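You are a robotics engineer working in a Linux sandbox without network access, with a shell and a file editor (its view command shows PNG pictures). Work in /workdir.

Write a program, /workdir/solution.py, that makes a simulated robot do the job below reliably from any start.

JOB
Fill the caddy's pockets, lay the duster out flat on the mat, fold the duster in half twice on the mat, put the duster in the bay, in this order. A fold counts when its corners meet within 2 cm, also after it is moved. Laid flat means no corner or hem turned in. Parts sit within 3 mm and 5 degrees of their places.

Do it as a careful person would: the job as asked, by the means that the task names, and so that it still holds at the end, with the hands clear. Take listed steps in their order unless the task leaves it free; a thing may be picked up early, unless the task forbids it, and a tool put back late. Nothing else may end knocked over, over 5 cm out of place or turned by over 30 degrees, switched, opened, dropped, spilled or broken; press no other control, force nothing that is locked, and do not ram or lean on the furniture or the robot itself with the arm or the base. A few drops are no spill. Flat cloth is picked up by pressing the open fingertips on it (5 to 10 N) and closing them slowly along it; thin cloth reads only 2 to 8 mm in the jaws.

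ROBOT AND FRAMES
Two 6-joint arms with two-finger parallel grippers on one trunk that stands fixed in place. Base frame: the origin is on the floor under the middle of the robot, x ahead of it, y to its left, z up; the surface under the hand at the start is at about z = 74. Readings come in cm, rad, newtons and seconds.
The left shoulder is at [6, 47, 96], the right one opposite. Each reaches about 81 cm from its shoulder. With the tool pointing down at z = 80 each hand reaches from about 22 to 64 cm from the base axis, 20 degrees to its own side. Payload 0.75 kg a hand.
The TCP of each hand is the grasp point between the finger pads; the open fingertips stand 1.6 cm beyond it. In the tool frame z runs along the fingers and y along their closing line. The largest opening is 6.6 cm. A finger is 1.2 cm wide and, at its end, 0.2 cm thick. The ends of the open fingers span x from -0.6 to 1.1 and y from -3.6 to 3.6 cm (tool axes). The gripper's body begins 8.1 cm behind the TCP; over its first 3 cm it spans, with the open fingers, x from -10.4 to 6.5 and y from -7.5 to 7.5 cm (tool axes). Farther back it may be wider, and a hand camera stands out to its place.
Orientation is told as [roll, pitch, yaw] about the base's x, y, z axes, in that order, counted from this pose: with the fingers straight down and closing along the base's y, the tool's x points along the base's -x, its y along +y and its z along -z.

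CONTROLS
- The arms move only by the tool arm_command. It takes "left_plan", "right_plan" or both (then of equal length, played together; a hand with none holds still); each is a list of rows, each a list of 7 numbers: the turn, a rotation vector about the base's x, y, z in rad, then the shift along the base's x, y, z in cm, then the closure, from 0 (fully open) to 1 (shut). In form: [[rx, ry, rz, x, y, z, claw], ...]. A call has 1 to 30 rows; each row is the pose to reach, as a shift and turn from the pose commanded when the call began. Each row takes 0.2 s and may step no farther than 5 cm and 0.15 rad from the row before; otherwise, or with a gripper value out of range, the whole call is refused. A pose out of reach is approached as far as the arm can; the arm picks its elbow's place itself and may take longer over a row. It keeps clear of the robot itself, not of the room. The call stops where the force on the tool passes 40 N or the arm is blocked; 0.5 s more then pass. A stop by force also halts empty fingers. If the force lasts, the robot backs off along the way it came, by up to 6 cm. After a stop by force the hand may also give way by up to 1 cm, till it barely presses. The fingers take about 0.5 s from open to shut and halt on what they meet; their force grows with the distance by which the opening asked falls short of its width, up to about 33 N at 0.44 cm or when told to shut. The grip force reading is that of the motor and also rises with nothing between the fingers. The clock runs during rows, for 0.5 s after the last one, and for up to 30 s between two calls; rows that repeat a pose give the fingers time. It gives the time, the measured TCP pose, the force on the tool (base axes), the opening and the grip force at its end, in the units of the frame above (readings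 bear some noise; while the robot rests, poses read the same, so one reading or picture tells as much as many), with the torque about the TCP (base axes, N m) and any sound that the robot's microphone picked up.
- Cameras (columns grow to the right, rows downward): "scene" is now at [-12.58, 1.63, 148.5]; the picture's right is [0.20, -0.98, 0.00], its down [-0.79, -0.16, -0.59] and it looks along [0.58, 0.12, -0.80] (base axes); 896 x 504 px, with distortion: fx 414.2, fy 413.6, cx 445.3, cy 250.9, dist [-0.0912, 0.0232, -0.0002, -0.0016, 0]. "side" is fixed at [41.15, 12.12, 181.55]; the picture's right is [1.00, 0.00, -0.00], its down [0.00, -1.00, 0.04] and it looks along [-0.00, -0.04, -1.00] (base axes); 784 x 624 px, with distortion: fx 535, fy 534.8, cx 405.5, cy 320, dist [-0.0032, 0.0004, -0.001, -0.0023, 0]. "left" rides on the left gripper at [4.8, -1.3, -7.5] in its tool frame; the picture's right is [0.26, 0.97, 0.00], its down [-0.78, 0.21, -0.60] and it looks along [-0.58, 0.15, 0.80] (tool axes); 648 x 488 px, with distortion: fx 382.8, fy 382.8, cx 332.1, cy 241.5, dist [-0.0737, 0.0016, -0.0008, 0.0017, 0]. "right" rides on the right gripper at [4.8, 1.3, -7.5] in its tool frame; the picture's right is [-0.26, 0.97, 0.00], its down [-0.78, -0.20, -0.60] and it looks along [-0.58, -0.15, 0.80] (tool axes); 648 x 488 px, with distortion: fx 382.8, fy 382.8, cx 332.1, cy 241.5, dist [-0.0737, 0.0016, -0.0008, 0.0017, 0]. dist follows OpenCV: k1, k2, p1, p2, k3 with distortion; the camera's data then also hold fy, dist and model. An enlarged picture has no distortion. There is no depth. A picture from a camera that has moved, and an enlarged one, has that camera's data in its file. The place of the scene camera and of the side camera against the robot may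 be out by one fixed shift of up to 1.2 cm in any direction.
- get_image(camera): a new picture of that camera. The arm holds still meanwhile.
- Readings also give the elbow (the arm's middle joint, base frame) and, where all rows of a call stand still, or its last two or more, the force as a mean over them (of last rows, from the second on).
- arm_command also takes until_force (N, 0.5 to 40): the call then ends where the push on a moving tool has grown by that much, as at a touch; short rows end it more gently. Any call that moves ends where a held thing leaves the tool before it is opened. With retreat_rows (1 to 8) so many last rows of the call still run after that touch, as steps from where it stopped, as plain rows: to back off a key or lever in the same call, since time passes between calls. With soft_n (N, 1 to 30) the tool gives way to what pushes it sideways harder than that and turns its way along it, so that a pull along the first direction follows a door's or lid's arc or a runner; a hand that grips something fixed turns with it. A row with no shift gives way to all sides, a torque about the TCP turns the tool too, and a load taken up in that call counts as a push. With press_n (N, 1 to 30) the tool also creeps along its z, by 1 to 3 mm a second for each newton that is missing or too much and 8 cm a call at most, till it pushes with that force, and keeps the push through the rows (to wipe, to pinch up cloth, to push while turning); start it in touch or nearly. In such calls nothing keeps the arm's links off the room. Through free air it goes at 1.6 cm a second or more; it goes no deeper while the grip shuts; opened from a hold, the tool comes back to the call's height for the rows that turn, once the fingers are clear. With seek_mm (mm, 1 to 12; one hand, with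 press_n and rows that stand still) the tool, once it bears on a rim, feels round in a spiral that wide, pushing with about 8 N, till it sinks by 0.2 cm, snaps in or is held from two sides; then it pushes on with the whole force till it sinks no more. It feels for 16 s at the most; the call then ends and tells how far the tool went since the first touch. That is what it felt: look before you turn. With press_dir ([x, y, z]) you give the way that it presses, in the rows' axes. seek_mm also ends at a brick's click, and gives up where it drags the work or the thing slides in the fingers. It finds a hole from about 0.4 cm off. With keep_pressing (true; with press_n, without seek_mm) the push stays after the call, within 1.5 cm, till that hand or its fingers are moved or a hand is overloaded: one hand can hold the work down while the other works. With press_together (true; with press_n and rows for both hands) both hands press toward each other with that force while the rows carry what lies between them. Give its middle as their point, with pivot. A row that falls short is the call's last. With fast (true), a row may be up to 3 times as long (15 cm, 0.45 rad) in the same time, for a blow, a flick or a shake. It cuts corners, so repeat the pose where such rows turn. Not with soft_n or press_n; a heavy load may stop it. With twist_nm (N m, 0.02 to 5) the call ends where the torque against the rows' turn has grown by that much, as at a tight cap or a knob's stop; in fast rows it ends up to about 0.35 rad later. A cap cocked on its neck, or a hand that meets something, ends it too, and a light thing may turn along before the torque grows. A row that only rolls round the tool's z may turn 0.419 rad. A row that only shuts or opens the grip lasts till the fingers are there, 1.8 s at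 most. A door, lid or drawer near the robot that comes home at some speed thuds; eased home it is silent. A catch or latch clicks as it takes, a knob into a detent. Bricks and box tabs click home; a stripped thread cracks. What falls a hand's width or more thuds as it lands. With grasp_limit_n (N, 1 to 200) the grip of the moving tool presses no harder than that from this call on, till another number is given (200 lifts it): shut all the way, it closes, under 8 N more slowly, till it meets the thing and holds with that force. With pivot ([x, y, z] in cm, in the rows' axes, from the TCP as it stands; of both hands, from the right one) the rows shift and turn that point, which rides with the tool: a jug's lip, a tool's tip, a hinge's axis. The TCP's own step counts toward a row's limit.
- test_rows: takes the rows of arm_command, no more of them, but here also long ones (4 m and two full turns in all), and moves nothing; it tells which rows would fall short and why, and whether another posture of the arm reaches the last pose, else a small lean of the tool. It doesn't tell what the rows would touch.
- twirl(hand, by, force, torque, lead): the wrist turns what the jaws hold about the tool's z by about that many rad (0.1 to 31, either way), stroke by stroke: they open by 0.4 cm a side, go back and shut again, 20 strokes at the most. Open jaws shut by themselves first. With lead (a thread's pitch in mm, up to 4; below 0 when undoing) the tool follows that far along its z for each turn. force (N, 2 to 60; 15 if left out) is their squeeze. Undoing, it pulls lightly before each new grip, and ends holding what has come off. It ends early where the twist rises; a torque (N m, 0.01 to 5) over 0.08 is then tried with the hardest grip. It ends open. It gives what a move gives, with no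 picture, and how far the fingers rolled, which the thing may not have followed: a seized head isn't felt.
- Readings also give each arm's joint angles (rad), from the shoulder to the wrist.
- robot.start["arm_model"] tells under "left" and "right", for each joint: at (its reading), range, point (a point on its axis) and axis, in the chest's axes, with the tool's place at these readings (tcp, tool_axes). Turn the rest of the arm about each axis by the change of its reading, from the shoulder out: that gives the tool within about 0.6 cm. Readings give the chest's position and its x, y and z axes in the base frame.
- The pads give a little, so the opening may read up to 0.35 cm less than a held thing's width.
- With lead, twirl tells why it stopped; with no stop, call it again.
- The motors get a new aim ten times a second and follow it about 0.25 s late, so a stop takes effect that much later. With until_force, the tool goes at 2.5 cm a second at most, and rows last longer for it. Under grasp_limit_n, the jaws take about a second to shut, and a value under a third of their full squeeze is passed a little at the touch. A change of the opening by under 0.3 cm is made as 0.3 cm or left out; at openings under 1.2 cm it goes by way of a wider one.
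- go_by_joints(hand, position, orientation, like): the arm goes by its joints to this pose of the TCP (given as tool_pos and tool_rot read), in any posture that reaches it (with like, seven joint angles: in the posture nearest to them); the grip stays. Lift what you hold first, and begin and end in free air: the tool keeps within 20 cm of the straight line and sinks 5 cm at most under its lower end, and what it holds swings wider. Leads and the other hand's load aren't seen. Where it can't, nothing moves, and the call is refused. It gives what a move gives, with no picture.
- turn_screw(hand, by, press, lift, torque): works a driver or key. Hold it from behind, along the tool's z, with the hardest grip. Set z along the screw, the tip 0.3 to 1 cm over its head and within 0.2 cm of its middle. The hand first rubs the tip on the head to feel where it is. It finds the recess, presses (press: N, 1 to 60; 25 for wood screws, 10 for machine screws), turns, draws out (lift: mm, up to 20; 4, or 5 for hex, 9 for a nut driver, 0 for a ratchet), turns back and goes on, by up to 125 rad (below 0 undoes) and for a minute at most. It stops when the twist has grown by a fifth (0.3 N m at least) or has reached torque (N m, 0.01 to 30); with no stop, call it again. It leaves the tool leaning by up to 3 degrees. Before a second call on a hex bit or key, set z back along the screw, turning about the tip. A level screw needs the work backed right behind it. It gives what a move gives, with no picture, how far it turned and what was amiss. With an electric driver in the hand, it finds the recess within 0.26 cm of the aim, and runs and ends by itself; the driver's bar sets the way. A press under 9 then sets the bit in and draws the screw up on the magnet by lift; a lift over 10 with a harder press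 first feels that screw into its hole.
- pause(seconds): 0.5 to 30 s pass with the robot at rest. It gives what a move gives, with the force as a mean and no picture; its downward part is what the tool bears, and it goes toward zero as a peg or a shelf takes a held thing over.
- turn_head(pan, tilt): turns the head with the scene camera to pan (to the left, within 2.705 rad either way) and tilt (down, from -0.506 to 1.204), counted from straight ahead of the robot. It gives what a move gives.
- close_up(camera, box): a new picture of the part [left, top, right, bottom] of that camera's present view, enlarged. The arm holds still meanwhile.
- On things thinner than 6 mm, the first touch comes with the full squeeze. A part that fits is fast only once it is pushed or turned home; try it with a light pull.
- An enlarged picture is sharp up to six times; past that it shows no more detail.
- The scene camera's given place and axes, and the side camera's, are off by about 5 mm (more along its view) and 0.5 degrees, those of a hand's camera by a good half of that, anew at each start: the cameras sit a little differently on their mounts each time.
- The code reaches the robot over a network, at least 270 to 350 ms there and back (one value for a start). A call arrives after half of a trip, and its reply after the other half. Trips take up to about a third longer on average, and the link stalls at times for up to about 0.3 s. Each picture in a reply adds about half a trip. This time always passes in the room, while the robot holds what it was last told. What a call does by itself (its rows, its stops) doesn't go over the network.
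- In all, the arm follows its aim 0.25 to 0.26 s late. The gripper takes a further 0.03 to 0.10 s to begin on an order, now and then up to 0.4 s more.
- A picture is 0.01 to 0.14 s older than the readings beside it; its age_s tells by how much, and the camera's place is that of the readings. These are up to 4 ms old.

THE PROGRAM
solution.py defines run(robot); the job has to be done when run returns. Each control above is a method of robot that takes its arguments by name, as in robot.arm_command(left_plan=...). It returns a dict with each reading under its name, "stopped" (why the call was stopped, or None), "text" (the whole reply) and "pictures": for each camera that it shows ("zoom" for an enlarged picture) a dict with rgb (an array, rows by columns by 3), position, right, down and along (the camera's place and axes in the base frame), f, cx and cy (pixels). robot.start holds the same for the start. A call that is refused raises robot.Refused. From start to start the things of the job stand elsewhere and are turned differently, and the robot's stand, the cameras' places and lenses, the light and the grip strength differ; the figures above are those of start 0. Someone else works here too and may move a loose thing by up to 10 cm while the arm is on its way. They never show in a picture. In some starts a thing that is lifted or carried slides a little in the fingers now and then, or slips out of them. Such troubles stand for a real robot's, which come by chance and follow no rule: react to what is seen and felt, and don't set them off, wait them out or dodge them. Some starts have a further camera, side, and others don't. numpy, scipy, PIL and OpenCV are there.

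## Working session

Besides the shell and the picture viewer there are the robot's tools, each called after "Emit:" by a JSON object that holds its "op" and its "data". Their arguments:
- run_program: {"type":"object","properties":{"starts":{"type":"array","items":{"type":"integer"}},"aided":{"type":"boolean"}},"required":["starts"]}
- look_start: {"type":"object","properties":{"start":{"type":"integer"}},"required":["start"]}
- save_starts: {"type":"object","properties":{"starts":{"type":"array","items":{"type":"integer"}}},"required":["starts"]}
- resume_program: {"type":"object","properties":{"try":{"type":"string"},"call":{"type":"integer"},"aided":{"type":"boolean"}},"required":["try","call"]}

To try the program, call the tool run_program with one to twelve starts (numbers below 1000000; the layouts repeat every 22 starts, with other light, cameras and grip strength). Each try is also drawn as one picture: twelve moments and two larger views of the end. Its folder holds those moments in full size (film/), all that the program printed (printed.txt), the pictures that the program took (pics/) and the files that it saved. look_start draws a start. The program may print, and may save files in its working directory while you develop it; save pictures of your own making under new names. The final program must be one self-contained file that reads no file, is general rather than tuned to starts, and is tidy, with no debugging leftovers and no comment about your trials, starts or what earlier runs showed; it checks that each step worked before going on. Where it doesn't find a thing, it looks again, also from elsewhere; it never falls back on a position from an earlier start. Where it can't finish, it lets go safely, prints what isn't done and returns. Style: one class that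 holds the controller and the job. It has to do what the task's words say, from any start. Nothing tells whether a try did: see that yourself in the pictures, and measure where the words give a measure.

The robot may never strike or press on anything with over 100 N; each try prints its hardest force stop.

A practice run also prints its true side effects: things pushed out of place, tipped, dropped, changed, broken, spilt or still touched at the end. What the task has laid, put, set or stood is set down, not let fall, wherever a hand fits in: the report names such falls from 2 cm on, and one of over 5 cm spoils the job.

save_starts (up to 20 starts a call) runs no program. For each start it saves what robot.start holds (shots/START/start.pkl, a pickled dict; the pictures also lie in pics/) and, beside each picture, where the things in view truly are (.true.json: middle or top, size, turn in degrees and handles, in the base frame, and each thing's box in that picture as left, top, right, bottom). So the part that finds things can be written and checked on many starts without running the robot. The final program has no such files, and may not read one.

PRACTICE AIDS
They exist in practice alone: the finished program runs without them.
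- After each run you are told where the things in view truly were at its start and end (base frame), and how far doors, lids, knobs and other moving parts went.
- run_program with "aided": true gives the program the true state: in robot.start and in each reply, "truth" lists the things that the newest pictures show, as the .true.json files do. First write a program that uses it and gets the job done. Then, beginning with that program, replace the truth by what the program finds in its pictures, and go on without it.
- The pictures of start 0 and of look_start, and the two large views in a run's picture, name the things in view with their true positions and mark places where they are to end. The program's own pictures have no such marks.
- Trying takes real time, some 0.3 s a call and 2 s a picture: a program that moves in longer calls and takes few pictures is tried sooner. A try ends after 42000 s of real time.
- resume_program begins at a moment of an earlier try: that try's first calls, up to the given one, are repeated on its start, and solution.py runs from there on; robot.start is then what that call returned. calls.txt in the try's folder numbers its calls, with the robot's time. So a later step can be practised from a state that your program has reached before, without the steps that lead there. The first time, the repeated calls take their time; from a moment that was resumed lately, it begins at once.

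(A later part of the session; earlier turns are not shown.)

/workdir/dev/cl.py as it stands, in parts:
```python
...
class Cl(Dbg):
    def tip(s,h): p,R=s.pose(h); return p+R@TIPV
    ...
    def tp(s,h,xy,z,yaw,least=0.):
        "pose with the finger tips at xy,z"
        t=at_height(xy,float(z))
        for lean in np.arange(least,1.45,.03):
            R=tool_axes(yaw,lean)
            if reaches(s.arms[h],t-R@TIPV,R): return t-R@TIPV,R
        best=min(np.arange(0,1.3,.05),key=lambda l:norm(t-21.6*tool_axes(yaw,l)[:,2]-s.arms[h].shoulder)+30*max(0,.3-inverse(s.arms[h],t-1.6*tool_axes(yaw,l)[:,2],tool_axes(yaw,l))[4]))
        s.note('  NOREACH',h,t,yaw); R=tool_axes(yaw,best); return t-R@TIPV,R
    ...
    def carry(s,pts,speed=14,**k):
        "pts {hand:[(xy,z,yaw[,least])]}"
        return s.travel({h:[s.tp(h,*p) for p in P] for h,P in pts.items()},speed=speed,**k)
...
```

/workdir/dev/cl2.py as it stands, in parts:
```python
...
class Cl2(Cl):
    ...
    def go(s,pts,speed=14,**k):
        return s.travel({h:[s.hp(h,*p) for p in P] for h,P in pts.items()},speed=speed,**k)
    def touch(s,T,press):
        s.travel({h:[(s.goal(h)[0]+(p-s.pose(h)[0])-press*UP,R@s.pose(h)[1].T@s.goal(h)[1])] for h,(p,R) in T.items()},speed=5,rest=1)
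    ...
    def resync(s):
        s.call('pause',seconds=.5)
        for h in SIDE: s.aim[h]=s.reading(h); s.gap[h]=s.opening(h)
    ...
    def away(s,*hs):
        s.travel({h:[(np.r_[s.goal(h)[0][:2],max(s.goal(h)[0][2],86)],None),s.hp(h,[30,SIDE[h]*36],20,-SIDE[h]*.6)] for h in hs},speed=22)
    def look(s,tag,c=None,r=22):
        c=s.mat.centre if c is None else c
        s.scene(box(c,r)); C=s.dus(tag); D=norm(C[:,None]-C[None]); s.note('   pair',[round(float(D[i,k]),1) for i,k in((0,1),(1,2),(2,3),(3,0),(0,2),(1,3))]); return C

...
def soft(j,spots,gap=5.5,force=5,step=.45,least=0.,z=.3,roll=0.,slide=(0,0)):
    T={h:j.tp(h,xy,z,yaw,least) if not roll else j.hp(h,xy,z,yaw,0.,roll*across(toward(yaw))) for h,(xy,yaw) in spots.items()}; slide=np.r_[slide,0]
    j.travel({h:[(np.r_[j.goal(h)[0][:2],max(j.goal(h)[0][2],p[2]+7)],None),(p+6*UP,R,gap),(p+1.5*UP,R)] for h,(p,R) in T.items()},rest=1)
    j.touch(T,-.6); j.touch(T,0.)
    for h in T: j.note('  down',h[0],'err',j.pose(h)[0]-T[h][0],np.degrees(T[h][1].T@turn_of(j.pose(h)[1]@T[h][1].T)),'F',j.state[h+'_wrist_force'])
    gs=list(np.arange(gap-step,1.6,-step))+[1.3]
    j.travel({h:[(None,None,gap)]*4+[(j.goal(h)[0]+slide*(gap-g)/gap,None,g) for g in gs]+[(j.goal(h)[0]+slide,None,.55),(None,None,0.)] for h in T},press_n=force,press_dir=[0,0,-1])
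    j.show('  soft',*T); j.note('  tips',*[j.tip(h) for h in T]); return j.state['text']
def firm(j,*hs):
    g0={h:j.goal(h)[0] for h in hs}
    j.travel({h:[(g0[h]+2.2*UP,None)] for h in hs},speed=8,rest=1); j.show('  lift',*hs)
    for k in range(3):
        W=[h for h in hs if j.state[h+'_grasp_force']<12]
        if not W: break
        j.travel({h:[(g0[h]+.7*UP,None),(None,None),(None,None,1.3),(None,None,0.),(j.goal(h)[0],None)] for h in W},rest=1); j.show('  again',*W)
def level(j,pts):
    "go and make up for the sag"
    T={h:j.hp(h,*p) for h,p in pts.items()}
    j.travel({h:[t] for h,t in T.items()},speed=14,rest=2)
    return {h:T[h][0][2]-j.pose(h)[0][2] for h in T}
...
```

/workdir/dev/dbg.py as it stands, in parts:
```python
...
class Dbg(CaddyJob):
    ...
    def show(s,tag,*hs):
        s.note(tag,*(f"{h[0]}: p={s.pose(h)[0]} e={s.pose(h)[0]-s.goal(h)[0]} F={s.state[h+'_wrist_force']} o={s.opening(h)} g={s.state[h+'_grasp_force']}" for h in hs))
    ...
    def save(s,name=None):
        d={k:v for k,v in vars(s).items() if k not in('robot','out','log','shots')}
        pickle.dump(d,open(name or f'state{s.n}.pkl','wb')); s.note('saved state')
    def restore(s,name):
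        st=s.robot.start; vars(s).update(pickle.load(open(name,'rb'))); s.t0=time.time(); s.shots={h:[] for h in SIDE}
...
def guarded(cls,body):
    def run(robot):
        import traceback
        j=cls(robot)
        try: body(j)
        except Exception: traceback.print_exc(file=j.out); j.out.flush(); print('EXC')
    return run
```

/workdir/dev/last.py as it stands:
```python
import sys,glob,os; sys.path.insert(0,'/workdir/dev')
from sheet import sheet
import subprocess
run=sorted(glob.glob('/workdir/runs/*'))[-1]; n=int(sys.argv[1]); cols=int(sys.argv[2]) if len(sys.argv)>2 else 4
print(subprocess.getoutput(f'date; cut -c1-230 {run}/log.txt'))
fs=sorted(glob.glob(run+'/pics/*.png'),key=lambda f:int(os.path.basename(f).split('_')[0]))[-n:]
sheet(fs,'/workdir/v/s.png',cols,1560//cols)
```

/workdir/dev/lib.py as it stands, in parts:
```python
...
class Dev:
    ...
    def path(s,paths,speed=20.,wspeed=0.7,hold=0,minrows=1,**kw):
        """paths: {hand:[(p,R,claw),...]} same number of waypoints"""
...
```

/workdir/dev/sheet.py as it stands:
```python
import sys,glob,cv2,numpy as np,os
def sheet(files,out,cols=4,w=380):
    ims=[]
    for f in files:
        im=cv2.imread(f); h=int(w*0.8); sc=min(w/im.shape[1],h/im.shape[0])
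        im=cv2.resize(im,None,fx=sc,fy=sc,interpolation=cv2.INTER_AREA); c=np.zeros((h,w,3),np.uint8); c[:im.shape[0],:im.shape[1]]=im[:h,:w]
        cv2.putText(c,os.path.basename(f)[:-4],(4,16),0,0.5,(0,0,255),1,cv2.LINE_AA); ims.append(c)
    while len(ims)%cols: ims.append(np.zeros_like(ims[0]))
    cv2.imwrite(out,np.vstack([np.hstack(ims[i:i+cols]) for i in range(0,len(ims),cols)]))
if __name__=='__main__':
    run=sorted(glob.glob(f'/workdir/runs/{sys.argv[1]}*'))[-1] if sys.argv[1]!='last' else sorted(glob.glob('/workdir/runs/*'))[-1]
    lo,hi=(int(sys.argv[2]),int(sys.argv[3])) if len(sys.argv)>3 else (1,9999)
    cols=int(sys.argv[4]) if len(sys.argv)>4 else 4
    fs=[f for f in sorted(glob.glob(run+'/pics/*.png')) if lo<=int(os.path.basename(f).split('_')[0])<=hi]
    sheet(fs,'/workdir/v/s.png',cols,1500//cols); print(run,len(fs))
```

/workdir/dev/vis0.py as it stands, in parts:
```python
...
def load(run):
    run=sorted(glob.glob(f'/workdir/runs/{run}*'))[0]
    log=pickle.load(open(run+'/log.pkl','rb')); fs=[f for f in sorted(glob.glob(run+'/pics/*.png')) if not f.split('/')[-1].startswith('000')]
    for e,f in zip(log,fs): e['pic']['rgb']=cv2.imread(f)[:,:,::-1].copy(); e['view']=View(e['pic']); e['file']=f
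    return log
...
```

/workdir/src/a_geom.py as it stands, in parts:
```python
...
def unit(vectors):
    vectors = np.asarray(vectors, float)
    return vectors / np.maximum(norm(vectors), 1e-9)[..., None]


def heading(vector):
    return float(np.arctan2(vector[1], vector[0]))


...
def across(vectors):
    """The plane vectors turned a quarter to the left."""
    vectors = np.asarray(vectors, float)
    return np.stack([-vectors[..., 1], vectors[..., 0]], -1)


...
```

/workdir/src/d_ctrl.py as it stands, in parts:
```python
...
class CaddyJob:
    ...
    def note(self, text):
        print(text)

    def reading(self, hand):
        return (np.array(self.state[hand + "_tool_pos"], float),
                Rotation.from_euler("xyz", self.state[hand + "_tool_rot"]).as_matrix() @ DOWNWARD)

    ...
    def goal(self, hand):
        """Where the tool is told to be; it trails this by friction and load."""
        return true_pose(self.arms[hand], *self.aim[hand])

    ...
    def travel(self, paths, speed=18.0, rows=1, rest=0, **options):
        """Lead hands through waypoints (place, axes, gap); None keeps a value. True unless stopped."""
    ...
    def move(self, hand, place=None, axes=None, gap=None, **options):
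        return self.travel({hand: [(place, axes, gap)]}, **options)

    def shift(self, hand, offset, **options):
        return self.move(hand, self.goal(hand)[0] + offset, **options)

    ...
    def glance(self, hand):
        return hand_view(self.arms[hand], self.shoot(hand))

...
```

```bash
cd /workdir; python3 dev/last.py 9 5 | grep -v -e tips -e down
```

```text
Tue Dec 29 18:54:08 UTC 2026
[78|p1|t254|r12] duster start [[33.9, -22.7, 74.1], [61.5, -13.6, 74.2], [52.9, 13.8, 74.1], [25.1, 4.7, 74.1]] open 0.98 top 75.0
[78|p1|t254|r12]    pair [29.1, 28.7, 29.3, 28.8, 41.1, 40.7]
[82|p1|t270|r75]   soft l: p=[28.22  3.15 75.85] e=[ 0.13 -0.08 -0.49] F=[0.0, -0.2, 7.6] o=0.22 g=27.9 r: p=[ 35.9  -20.42  75.83] e=[ 0.02 -0.16 -0.14] F=[-0.9, -0.7, 6.0] o=0.19 g=28.0
[83|p1|t272|r83]   lift l: p=[27.91  3.6  76.45] e=[-0.18  0.36 -2.09] F=[2.7, -4.1, -2.5] o=0.19 g=27.6 r: p=[ 35.49 -20.61  76.96] e=[-0.38 -0.35 -1.21] F=[3.3, 2.1, -3.4] o=0.19 g=27.7
[85|p1|t277|r114] up l: p=[ 60.46   4.94 100.82] e=[-0.33 -0.42 -1.69] F=[-2.2, -0.4, 0.1] o=0.19 g=28.2 r: p=[ 60.95 -21.54 101.71] e=[-0.17  0.21 -1.07] F=[-5.7, -1.1, -1.7] o=0.19 g=28.2
[85|p1|t277|r114] dz {'left': np.float64(1.6894346403172733), 'right': np.float64(1.0691261539136434)}
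[88|p1|t284|r164]   unnip l: p=[32.03  4.86 75.89] e=[ 1.32  0.05 -0.26] F=[5.1, -2.8, 9.6] o=4.42 g=0.1 r: p=[ 31.5  -21.59  75.79] e=[ 0.79 -0.02  0.24] F=[4.8, 1.7, 10.5] o=4.44 g=0.1
[91|p2|t288|r179] duster flat [[28.5, -22.6, 74.1], [57.9, -23.2, 74.2], [58.2, 6.3, 74.1], [28.5, 6.5, 74.1]] open 1.0 top 74.7
[91|p2|t288|r179]    pair [29.4, 29.5, 29.7, 29.1, 41.4, 41.8]
[91|p2|t288|r179] saved state
[95|p2|t304|r271]   soft l: p=[42.87  3.53 75.98] e=[ 0.11 -0.   -1.24] F=[2.0, -1.4, 5.4] o=0.24 g=28.0 r: p=[ 43.11 -21.08  75.84] e=[ 0.05 -0.17 -0.7 ] F=[-1.0, -1.1, 6.2] o=0.26 g=12.3
[96|p2|t305|r284]   lift l: p=[42.38  3.95 76.24] e=[-0.39  0.41 -3.17] F=[4.1, -3.6, -3.6] o=0.22 g=28.4 r: p=[ 42.49 -21.34  76.6 ] e=[-0.57 -0.43 -2.15] F=[0.9, 0.0, -2.7] o=0.26 g=12.2
[99|p3|t309|r319] duster tent [[52.5, -23.1, 75.2], [53.1, -23.1, 75.3], [53.8, 6.1, 74.4], [52.8, 6.2, 74.3]] open 0.09 top 89.9
[99|p3|t309|r319]    pair [0.6, 29.2, 1.0, 29.3, 29.2, 29.3]
[103|p4|t324|r409] duster fold1 [[48.2, -22.0, 74.5], [48.9, -21.8, 74.7], [48.2, 7.7, 74.2], [47.8, 7.7, 74.1]] open 0.51 top 75.7
[103|p4|t324|r409]    pair [0.8, 29.5, 0.4, 29.7, 29.7, 29.5]
[103|p4|t324|r409] saved state
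[110|p6|t334|r449]    STOPPED stopped in row 3 (right hand): the held thing left the tool; the commanded pose is now the measured one
[110|p6|t334|r449]   scoop F 11.3 z 0.02 at [ 40.82 -20.96] moved [0.51 2.03] o 0.58
[111|p6|t335|r464]   lift r: p=[ 41.29 -19.22  77.17] e=[-0.33 -0.16 -0.7 ] F=[2.4, 1.8, -2.6] o=0.31 g=28.1
[114|p8|t342|r532] duster laid2 [[43.6, 2.8, 77.9], [44.9, 8.0, 78.4], [48.4, 5.2, 74.3], [48.0, 5.2, 74.1]] open 0.23 top 79.2
[114|p8|t342|r532]    pair [5.4, 6.1, 0.4, 6.3, 6.5, 6.0]
[114|p8|t342|r532] laid r: p=[40.41  4.91 76.55] e=[-0.01  0.07 -0.29] F=[1.9, 2.5, 0.4] o=0.29 g=27.7
[117|p9|t347|r567] duster fold2 [[46.0, 2.0, 77.7], [45.0, 12.0, 74.1], [48.4, 5.3, 74.2], [48.1, 5.4, 74.1]] open 0.27 top 78.1
[117|p9|t347|r567]    pair [10.7, 7.5, 0.3, 5.4, 5.4, 7.3]
[118|p10|t347|r569] saved state
```

View /workdir/v/s.png

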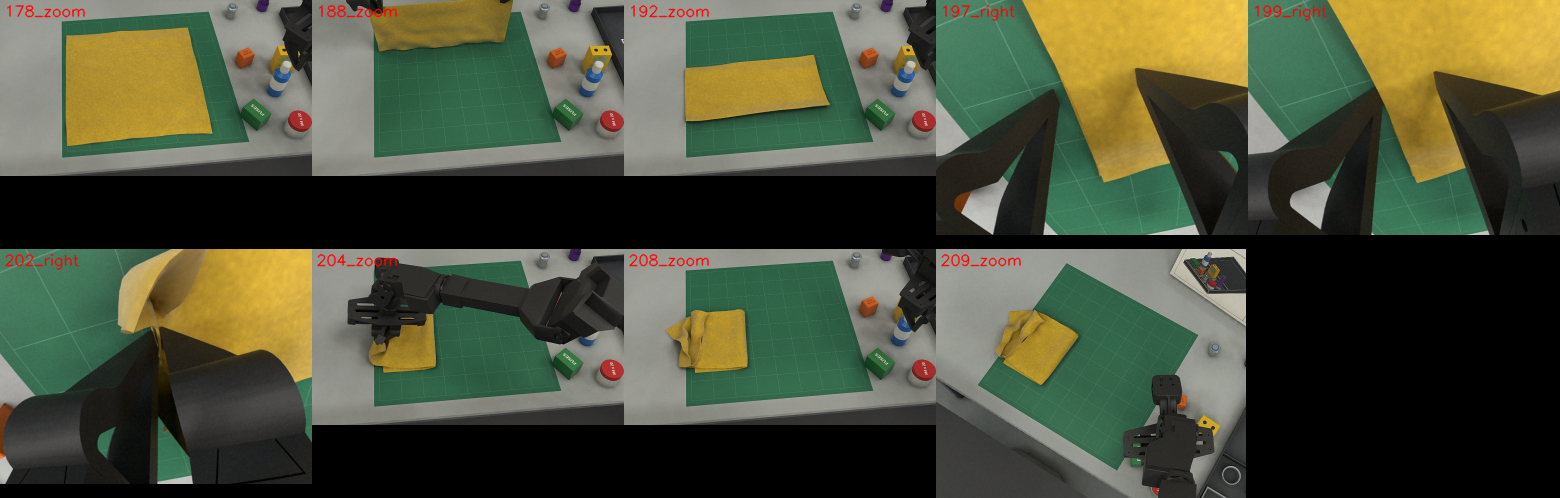

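```bash
cd /workdir; cat >> dev/cl2.py <<'E'
def feather(j,h,xy,yaw,gap=6.,step=.4,over=.04,relax=.3):
    p,R=j.tp(h,xy,.15,yaw); T={h:(p,R)}
    j.travel({h:[(np.r_[j.goal(h)[0][:2],max(j.goal(h)[0][2],p[2]+7)],None),(p+6*UP,R,gap),(p+1.5*UP,R)]},rest=1)
    j.touch(T,-.7); j.touch(T,.5); zc=j.tip(h)[2]; F=j.state[h+'_wrist_force'][2]; log=[]
    for k in range(12):
        j.shift(h,relax*UP,speed=3); log.append((round(j.tip(h)[2]-zc,2),j.state[h+'_wrist_force'][2]))
        if j.tip(h)[2]>zc+.3: break
    for k in range(14):
        j.shift(h,-.15*UP,speed=3); log.append((round(j.tip(h)[2]-zc,2),j.state[h+'_wrist_force'][2]))
        if j.tip(h)[2]<zc+over: break
    j.note('  feather zc %.2f F'%(zc-74),F,' '.join('%.2f/%.1f'%l for l in log))
    j.travel({h:[(None,None,g) for g in list(np.arange(gap-step,1.6,-step))+[1.3,.55,0.]]}); j.show('  shut',h)
def mfold2(j,h,c,e,a,H=15.5):
    j.go({h:[(c+y*e,z,a) for y,z in ((0,5),(0,11))]},speed=10); dz=level(j,{h:(c+3*e,H,a)})[h]; j.look('tent2'); j.show('up',h)
    j.go({h:[(c+y*e,z+dz,a) for y,z in((-1,12),(-10,3.5),(-12,1.2))]},speed=10); e3=np.r_[e,0]
    j.travel({h:[(j.goal(h)[0],None,2.5),(j.goal(h)[0]-3*e3+.5*UP,None,3.5),(j.goal(h)[0]-4*e3+7*UP,None)]},speed=8)
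    j.away(h); C=j.look('fold2'); j.save(); return C
E
cat > solution.py <<'E'
import sys; sys.path.insert(0,'/workdir/dev')
from cl2 import *
def body(j):
    j.restore('/workdir/runs/015_start13/state103.pkl'); j.resync(); C=j.dus(); h=R_; mat=j.mat.centre
    ml,mr=(C[2]+C[3])[:2]/2,(C[0]+C[1])[:2]/2; e=unit(ml-mr); n=across(e); c=(ml+mr)/2+7.2*n; a=heading(-n); j.note('c',c,a)
    feather(j,h,c,a,over=.08); j.glance(h); j.look('pinched'); firm(j,h)
    mfold2(j,h,c,e,a)
run=guarded(Cl2,body)
E
sed -n 152,156p runs/015_start13/calls.txt
```

```text
152 313.0 s arm_command
153 321.1 s arm_command
154 323.7 s arm_command
155 324.0 s close_up
156 327.2 s arm_command
```

Emit:
{"op": "resume_program", "data": {"try": "015_start13", "call": 155, "aided": true}}

```text
start 13: the program ran to its end; ended at 372 s after 35 calls; force stops 0; side effects: none; picture: runs/016_start13/film.png
truly, at the start (base frame, cm): lens cleaner bottle middle [37.5, -38.2, 78.8], turned -21.0 degrees; pocket line tester middle [43.2, -41.3, 77.4], turned -94.0 degrees; pocket torch middle [62.9, -43.1, 77.8], turned -32.0 degrees; fuse case middle [31.1, -31.7, 75.8], turned 34.0 degrees; spare lock relay middle [45.8, -33.5, 75.9], turned 110.0 degrees; spare push switch middle [60.8, -34.4, 75.8], turned -40.0 degrees; small screw pot middle [27.8, -39.3, 76.0], turned -7.0 degrees; duster middle [50.4, 15.9, 75.9], its own corners [[53.9, 23.5, 74.1], [53.9, 15.9, 74.1], [42.9, 4.3, 74.1], [55.6, 15.5, 74.6]], 24% lying open; mat top [44.6, -11.0, 74.0], turned -90.0 degrees; bay top [50.6, -57.5, 74.4], turned -90.0 degrees; service caddy middle [43.8, -57.5, 75.2], turned -90.0 degrees
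truly, at the end (base frame, cm): lens cleaner bottle middle [37.5, -38.2, 78.8], turned -21.0 degrees; pocket line tester middle [43.2, -41.3, 77.4], turned -94.0 degrees; pocket torch middle [62.9, -43.1, 77.8], turned -32.0 degrees; fuse case middle [31.1, -31.7, 75.8], turned 34.0 degrees; spare lock relay middle [45.8, -33.5, 75.9], turned 110.0 degrees; spare push switch middle [60.8, -34.4, 75.8], turned -40.0 degrees; small screw pot middle [27.8, -39.3, 76.0], turned -7.0 degrees; duster middle [40.6, -11.5, 75.8], its own corners [[43.2, -16.5, 74.1], [47.0, -7.8, 74.1], [46.3, -5.9, 74.1], [36.6, 0.6, 74.5]], 25% lying open; mat top [44.6, -11.0, 74.0], turned -90.0 degrees; bay top [50.6, -57.5, 74.4], turned -90.0 degrees; service caddy middle [43.8, -57.5, 75.2], turned -90.0 degrees
```

```bash
cd /workdir; sed -i 's/cut -c1-230/cut -c1-330/' dev/last.py; python3 dev/last.py 4 4 | grep -v -e tips -e down
```

```text
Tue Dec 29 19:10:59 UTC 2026
[104|p0|t326|r4] duster  [[48.2, -22.0, 74.5], [48.9, -21.8, 74.7], [48.2, 7.7, 74.2], [47.8, 7.7, 74.1]] open 0.51 top 75.7
[104|p0|t326|r4] c [40.47 -7.64] 0.02530548900602291
[127|p0|t352|r128]   feather zc -0.02 F 10.4 0.00/8.0 0.01/4.7 0.03/2.2 0.05/0.4 0.05/-0.4 0.07/-0.9 0.12/-1.6 0.30/-3.1 0.33/-2.7 0.35/-1.7 0.39/-1.3 0.37/-0.6 0.38/-0.6 0.40/0.6 0.38/0.8 0.38/-0.1 0.37/0.6 0.36/1.6 0.21/0.5 0.08/2.6
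[128|p0|t357|r170]   shut r: p=[40.82 -7.76 75.68] e=[ 0.11 -0.04  0.12] F=[-1.8, -2.3, 3.1] o=0.22 g=27.9
[130|p2|t357|r181] duster pinched [[47.9, -21.8, 74.6], [48.5, -20.2, 74.3], [48.5, 5.4, 74.1], [47.0, 7.3, 74.3]] open 0.48 top 76.3
[130|p2|t357|r181]    pair [1.7, 25.6, 2.4, 29.1, 27.2, 27.5]
[131|p2|t359|r200]   lift r: p=[40.36 -8.26 75.99] e=[-0.35 -0.54 -1.77] F=[0.3, 1.3, -2.6] o=0.22 g=28.1
[134|p3|t363|r230] duster tent2 [[42.8, -14.9, 74.8], [48.2, -4.7, 76.4], [46.9, -1.3, 76.3], [44.3, 3.2, 74.4]] open 0.2 top 91.2
[134|p3|t363|r230]    pair [11.7, 3.6, 5.5, 18.2, 14.3, 9.0]
[134|p3|t363|r230] up r: p=[40.98 -4.73 91.05] e=[ 0.29 -0.1  -0.1 ] F=[-4.6, -5.9, -0.9] o=0.22 g=27.9
[138|p4|t371|r288] duster fold2 [[43.2, -16.5, 74.1], [47.0, -7.8, 74.1], [46.3, -5.9, 74.1], [36.6, 0.6, 74.5]] open 0.25 top 80.0
[138|p4|t371|r288]    pair [9.5, 2.0, 11.7, 18.3, 11.0, 13.4]
[138|p4|t371|r288] saved state
```

View /workdir/v/s.png

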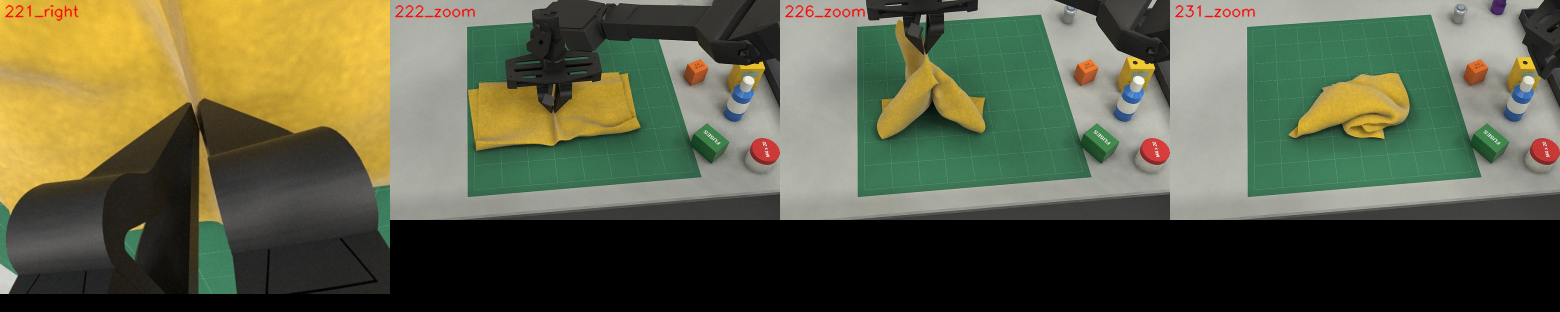

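```bash
cd /workdir; cat >> dev/cl2.py <<'E'
def straddle(j,h,xy,yaw,gap,z,clear=3.5):
    p,R=j.tp(h,xy,z,yaw); T={h:(p,R)}
    j.travel({h:[(None,None,gap),(j.goal(h)[0]+(74+clear-j.tip(h)[2])*UP,None),(p+(clear-z)*UP,R),(p+1.2*UP,R)]},speed=8,rest=1)
    j.touch(T,-.5); j.touch(T,0); j.note('  straddle',j.tip(h),j.state[h+'_wrist_force'])
    j.travel({h:[(None,None,g) for g in list(np.arange(gap-.6,1.6,-.6))+[1.3,.55,0.]]}); j.show('  shut',h)
E
cat > solution.py <<'E'
import sys; sys.path.insert(0,'/workdir/dev')
from cl2 import *
def body(j):
    j.restore('/workdir/runs/015_start13/state103.pkl'); j.resync(); C=j.dus(); h=R_; mat=j.mat.centre
    ml,mr=(C[2]+C[3])[:2]/2,(C[0]+C[1])[:2]/2; e=unit(ml-mr); n=across(e); m=(ml+mr)/2; a=heading(-n)
    soft(j,{h:(m+13.0*n,a)},gap=6.5,force=4,step=.6); j.glance(h); j.look('pinched',m+7*n,17)
    j.aim[h]=(j.reading(h)[0]-1.*UP,j.aim[h][1])
    j.shift(h,4.5*UP,speed=6); j.show('lift',h); j.look('lifted',m+7*n,17); j.shift(h,-3.5*UP,speed=6)
    j.move(h,gap=2.); j.shift(h,6*UP); j.away(h); j.look('released',m+7*n,17); j.save()
    j.carry({h:[(m+8*n,6,a)]})
    straddle(j,h,m+7.3*n,a,4.5,.45); j.glance(h); j.look('zip',m+7*n,17); firm(j,h)
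    mfold2(j,h,m+7.3*n,e,a)
run=guarded(Cl2,body)
E
```

```text
(no output)
```

Emit:
{"op": "resume_program", "data": {"try": "015_start13", "call": 155, "aided": true}}

```text
start 13: the program ran to its end; ended at 380 s after 29 calls; force stops 0; side effects: none; picture: runs/017_start13/film.png
truly, at the start (base frame, cm): lens cleaner bottle middle [37.5, -38.2, 78.8], turned -21.0 degrees; pocket line tester middle [43.2, -41.3, 77.4], turned -94.0 degrees; pocket torch middle [62.9, -43.1, 77.8], turned -32.0 degrees; fuse case middle [31.1, -31.7, 75.8], turned 34.0 degrees; spare lock relay middle [45.8, -33.5, 75.9], turned 110.0 degrees; spare push switch middle [60.8, -34.4, 75.8], turned -40.0 degrees; small screw pot middle [27.8, -39.3, 76.0], turned -7.0 degrees; duster middle [50.4, 15.9, 75.9], its own corners [[53.9, 23.5, 74.1], [53.9, 15.9, 74.1], [42.9, 4.3, 74.1], [55.6, 15.5, 74.6]], 24% lying open; mat top [44.6, -11.0, 74.0], turned -90.0 degrees; bay top [50.6, -57.5, 74.4], turned -90.0 degrees; service caddy middle [43.8, -57.5, 75.2], turned -90.0 degrees
truly, at the end (base frame, cm): lens cleaner bottle middle [37.5, -38.2, 78.8], turned -21.0 degrees; pocket line tester middle [43.2, -41.3, 77.4], turned -94.0 degrees; pocket torch middle [62.9, -43.1, 77.8], turned -32.0 degrees; fuse case middle [31.1, -31.7, 75.8], turned 34.0 degrees; spare lock relay middle [45.8, -33.5, 75.9], turned 110.0 degrees; spare push switch middle [60.8, -34.4, 75.8], turned -40.0 degrees; small screw pot middle [27.8, -39.3, 76.0], turned -7.0 degrees; duster middle [40.5, -13.9, 74.6], its own corners [[46.5, -6.2, 74.2], [46.0, -7.2, 74.1], [46.7, -5.7, 74.4], [46.1, -5.6, 74.3]], 26% lying open; mat top [44.6, -11.0, 74.0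], turned -90.0 degrees; bay top [50.6, -57.5, 74.4], turned -90.0 degrees; service caddy middle [43.8, -57.5, 75.2], turned -90.0 degrees
```

```bash
cd /workdir; python3 dev/last.py 8 4 | grep -v -e down
```

```text
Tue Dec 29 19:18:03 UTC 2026
[104|p0|t326|r3] duster  [[48.2, -22.0, 74.5], [48.9, -21.8, 74.7], [48.2, 7.7, 74.2], [47.8, 7.7, 74.1]] open 0.51 top 75.7
[108|p0|t339|r85]   soft r: p=[35.26 -7.38 75.62] e=[ 0.29  0.11 -0.35] F=[1.0, 1.0, 6.8] o=0.46 g=27.5
[108|p0|t339|r85]   tips [34.97 -7.35 73.97]
[110|p2|t339|r95] duster pinched [[46.2, -21.4, 74.5], [46.8, -21.3, 74.7], [46.8, 7.8, 74.2], [46.5, 7.9, 74.1]] open 0.49 top 75.9
[110|p2|t339|r95]    pair [0.6, 29.1, 0.3, 29.3, 29.2, 29.2]
[111|p2|t342|r109] lift r: p=[34.82 -8.1  78.01] e=[-0.45 -0.75 -1.13] F=[0.9, 1.4, -2.3] o=0.43 g=28.5
[112|p3|t342|r113] duster lifted [[46.4, -21.3, 74.6], [46.9, -21.1, 74.7], [45.9, 6.6, 74.2], [45.6, 6.7, 74.1]] open 0.47 top 78.3
[112|p3|t342|r113]    pair [0.5, 27.7, 0.3, 28.0, 27.9, 27.8]
[117|p4|t348|r143] duster released [[46.1, -21.5, 74.5], [46.7, -21.4, 74.7], [46.1, 7.5, 74.2], [45.8, 7.6, 74.1]] open 0.48 top 77.2
[117|p4|t348|r143]    pair [0.6, 28.9, 0.3, 29.1, 29.0, 29.0]
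[117|p4|t348|r143] saved state
[121|p4|t357|r163]   straddle [40.41 -7.71 74.45] [-3.3, -3.9, 1.7]
[122|p4|t365|r210]   shut r: p=[40.81 -7.6  76.  ] e=[-0.23 -0.32  0.33] F=[-2.3, -2.7, 1.5] o=0.46 g=27.9
[124|p6|t365|r217] duster zip [[46.5, -20.8, 74.5], [47.0, -20.7, 74.7], [46.6, 6.8, 74.2], [46.3, 6.9, 74.1]] open 0.46 top 77.4
[124|p6|t365|r217]    pair [0.5, 27.5, 0.3, 27.7, 27.6, 27.6]
[125|p6|t368|r228]   lift r: p=[40.41 -8.   76.69] e=[-0.62 -0.72 -1.19] F=[1.1, 0.6, -3.2] o=0.46 g=28.1
[128|p7|t371|r257] duster tent2 [[46.8, -6.1, 76.0], [46.3, -6.8, 76.4], [47.2, -3.5, 76.4], [46.3, -3.8, 75.9]] open 0.08 top 91.8
[128|p7|t371|r257]    pair [0.9, 3.4, 1.1, 2.4, 2.7, 3.0]
[128|p7|t371|r257] up r: p=[40.44 -4.78 91.39] e=[-0.15 -0.14  0.24] F=[-4.1, -5.5, -1.0] o=0.46 g=28.1
[132|p8|t380|r296] duster fold2 [[46.5, -6.2, 74.2], [46.0, -7.2, 74.1], [46.7, -5.7, 74.4], [46.1, -5.6, 74.3]] open 0.26 top 76.1
[132|p8|t380|r296]    pair [1.1, 1.7, 0.6, 0.7, 0.6, 1.6]
[132|p8|t380|r296] saved state
```

View /workdir/v/s.png

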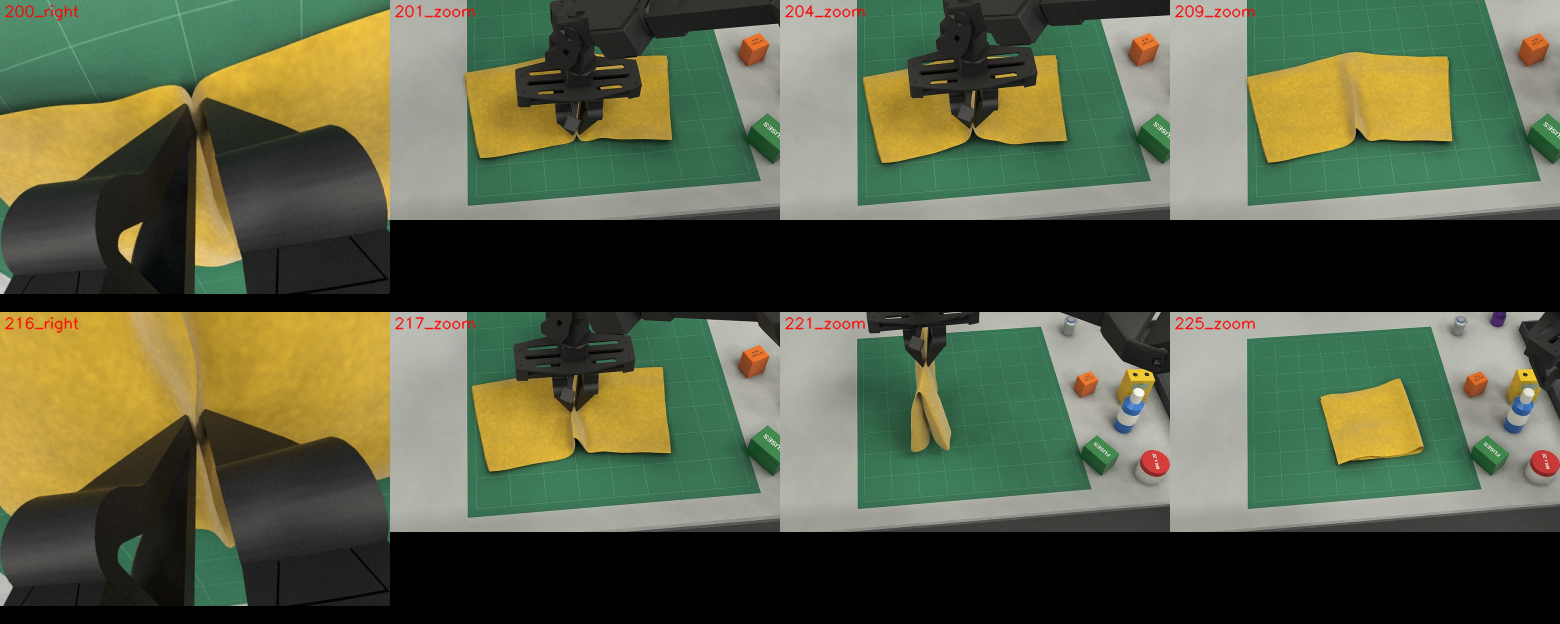

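```bash
cd /workdir; python3 - <<'E'
import json,glob,numpy as np
np.set_printoptions(precision=1,suppress=True,linewidth=200)
for s in range(22):
    T={}
    for f in glob.glob(f'shots/{s}/pics/*.true.json'):
        d=json.load(open(f)); d=d if isinstance(d,list) else d.get('things',d)
        for t in d: T[t['name']]=t
    m=np.array(T['mat']['top'][:2]); l=T.get('leaflet')
    if s==0: print(T['duster']); print(l)
    rel=[np.array(T[n]['centre'][:2])-m for n in ['lens cleaner bottle','pocket line tester','pocket torch','fuse case','spare lock relay','spare push switch','small screw pot'] if n in T]
    print(s,m,'leaf',np.array(l['centre'][:2])-m if l else None,l and l['yaw'],'dus',np.array(T['duster']['centre'][:2])-m,'parts x',np.min(rel,0),np.max(rel,0),[(n[:8],(np.array(T[n]['centre'][:2])-m).round().tolist()) for n in T if n in('sealed screw tub',) or 'box' in n or 'carton' in n])
E
```

```text
{'name': 'duster', 'centre': [52.2, 37.5, 75.8], 'corners': [[49.3, 48.6, 77.5], [42.3, 27.7, 74.1], [49.3, 23.4, 74.1], [53.9, 48.9, 75.7]], 'top_z': 79.7, 'own_corners': [[54.3, 45.8, 74.1], [52.8, 37.3, 74.1], [42.3, 27.7, 74.1], [60.6, 35.2, 74.1]], 'lies_open': 0.27, 'box': [285, 36, 571, 238]}
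None
0 [49.6 19. ] leaf None None dus [ 2.6 18.5] parts x [-16.7 -30.3] [ 15.2 -20.7] []
1 [49.6 14. ] leaf None None dus [-3.4 27.7] parts x [-14.9 -31.9] [ 16.3 -19.9] []
2 [49.6 14. ] leaf None None dus [-4.5 29.1] parts x [-15.3 -29.1] [ 13.3 -19.5] []
3 [49.6 14. ] leaf None None dus [ 3.1 23.3] parts x [-16.7 -31.9] [ 15.8 -20.5] []
4 [49.6 14. ] leaf None None dus [ 3.3 19.5] parts x [-19.9 -30. ] [ 20.3 -20.1] []
5 [49.6 14. ] leaf None None dus [ 3.9 22.7] parts x [-16.4 -32.4] [ 16.5 -19.6] []
6 [44.6  9. ] leaf None None dus [ 6.6 25.7] parts x [-17.8 -28.7] [ 19.3 -19.7] []
7 [49.6  9. ] leaf None None dus [ 3.6 18.9] parts x [-11.7 -32. ] [ 15.1 -19.6] []
8 [44.6  9. ] leaf None None dus [ 3.9 18.8] parts x [ -6.3 -31.4] [ 19.3 -19.5] []
9 [39.6 -6. ] leaf [ 34.7 -29.7] -87.0 dus [-0.2 19.9] parts x [-12.4 -30.7] [ 16.9 -19.8] []
10 [ 44.6 -11. ] leaf None None dus [-6.1 20.7] parts x [-13.5 -31.5] [ 16.9 -21.2] []
11 [ 44.6 -11. ] leaf None None dus [-3.9 23.4] parts x [-16.6 -31.7] [ 17.9 -21. ] []
12 [44.6  9. ] leaf None None dus [ 4.7 21.1] parts x [-14.6 -32.2] [ 14.2 -20.8] []
13 [ 44.6 -11. ] leaf None None dus [ 5.8 26.9] parts x [-16.8 -32.1] [ 18.3 -20.7] []
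14 [39.6  4. ] leaf [ 32.3 -25. ] -97.0 dus [ 4.3 21. ] parts x [-16.7 -30.9] [ 17.2 -19.5] []
15 [44.6  9. ] leaf [ 35.5 -29.6] -89.0 dus [ 3.4 17.2] parts x [-17.7 -29.8] [ 11.8 -20.1] []
16 [39.6 -6. ] leaf None None dus [ 3.5 23.9] parts x [-17.5 -30. ] [ 15.1 -20.9] []
17 [49.6 14. ] leaf None None dus [ 1.9 27.2] parts x [-17.5 -31.1] [ 19.5 -22. ] []
18 [44.6  9. ] leaf None None dus [ 2.5 17.7] parts x [-14.2 -31.2] [ 16.4 -20. ] []
19 [39.6 -6. ] leaf [ 33.5 -18.1] -88.0 dus [ 2.9 17.9] parts x [-14.5 -31.3] [ 18.5 -20.5] []
20 [44.6  9. ] leaf None None dus [ 6.4 19.9] parts x [-17.3 -30.1] [  9.2 -19.7] []
21 [44.6  9. ] leaf None None dus [ 9.  23.6] parts x [-13.  -30.8] [ 15.8 -20. ] []
```

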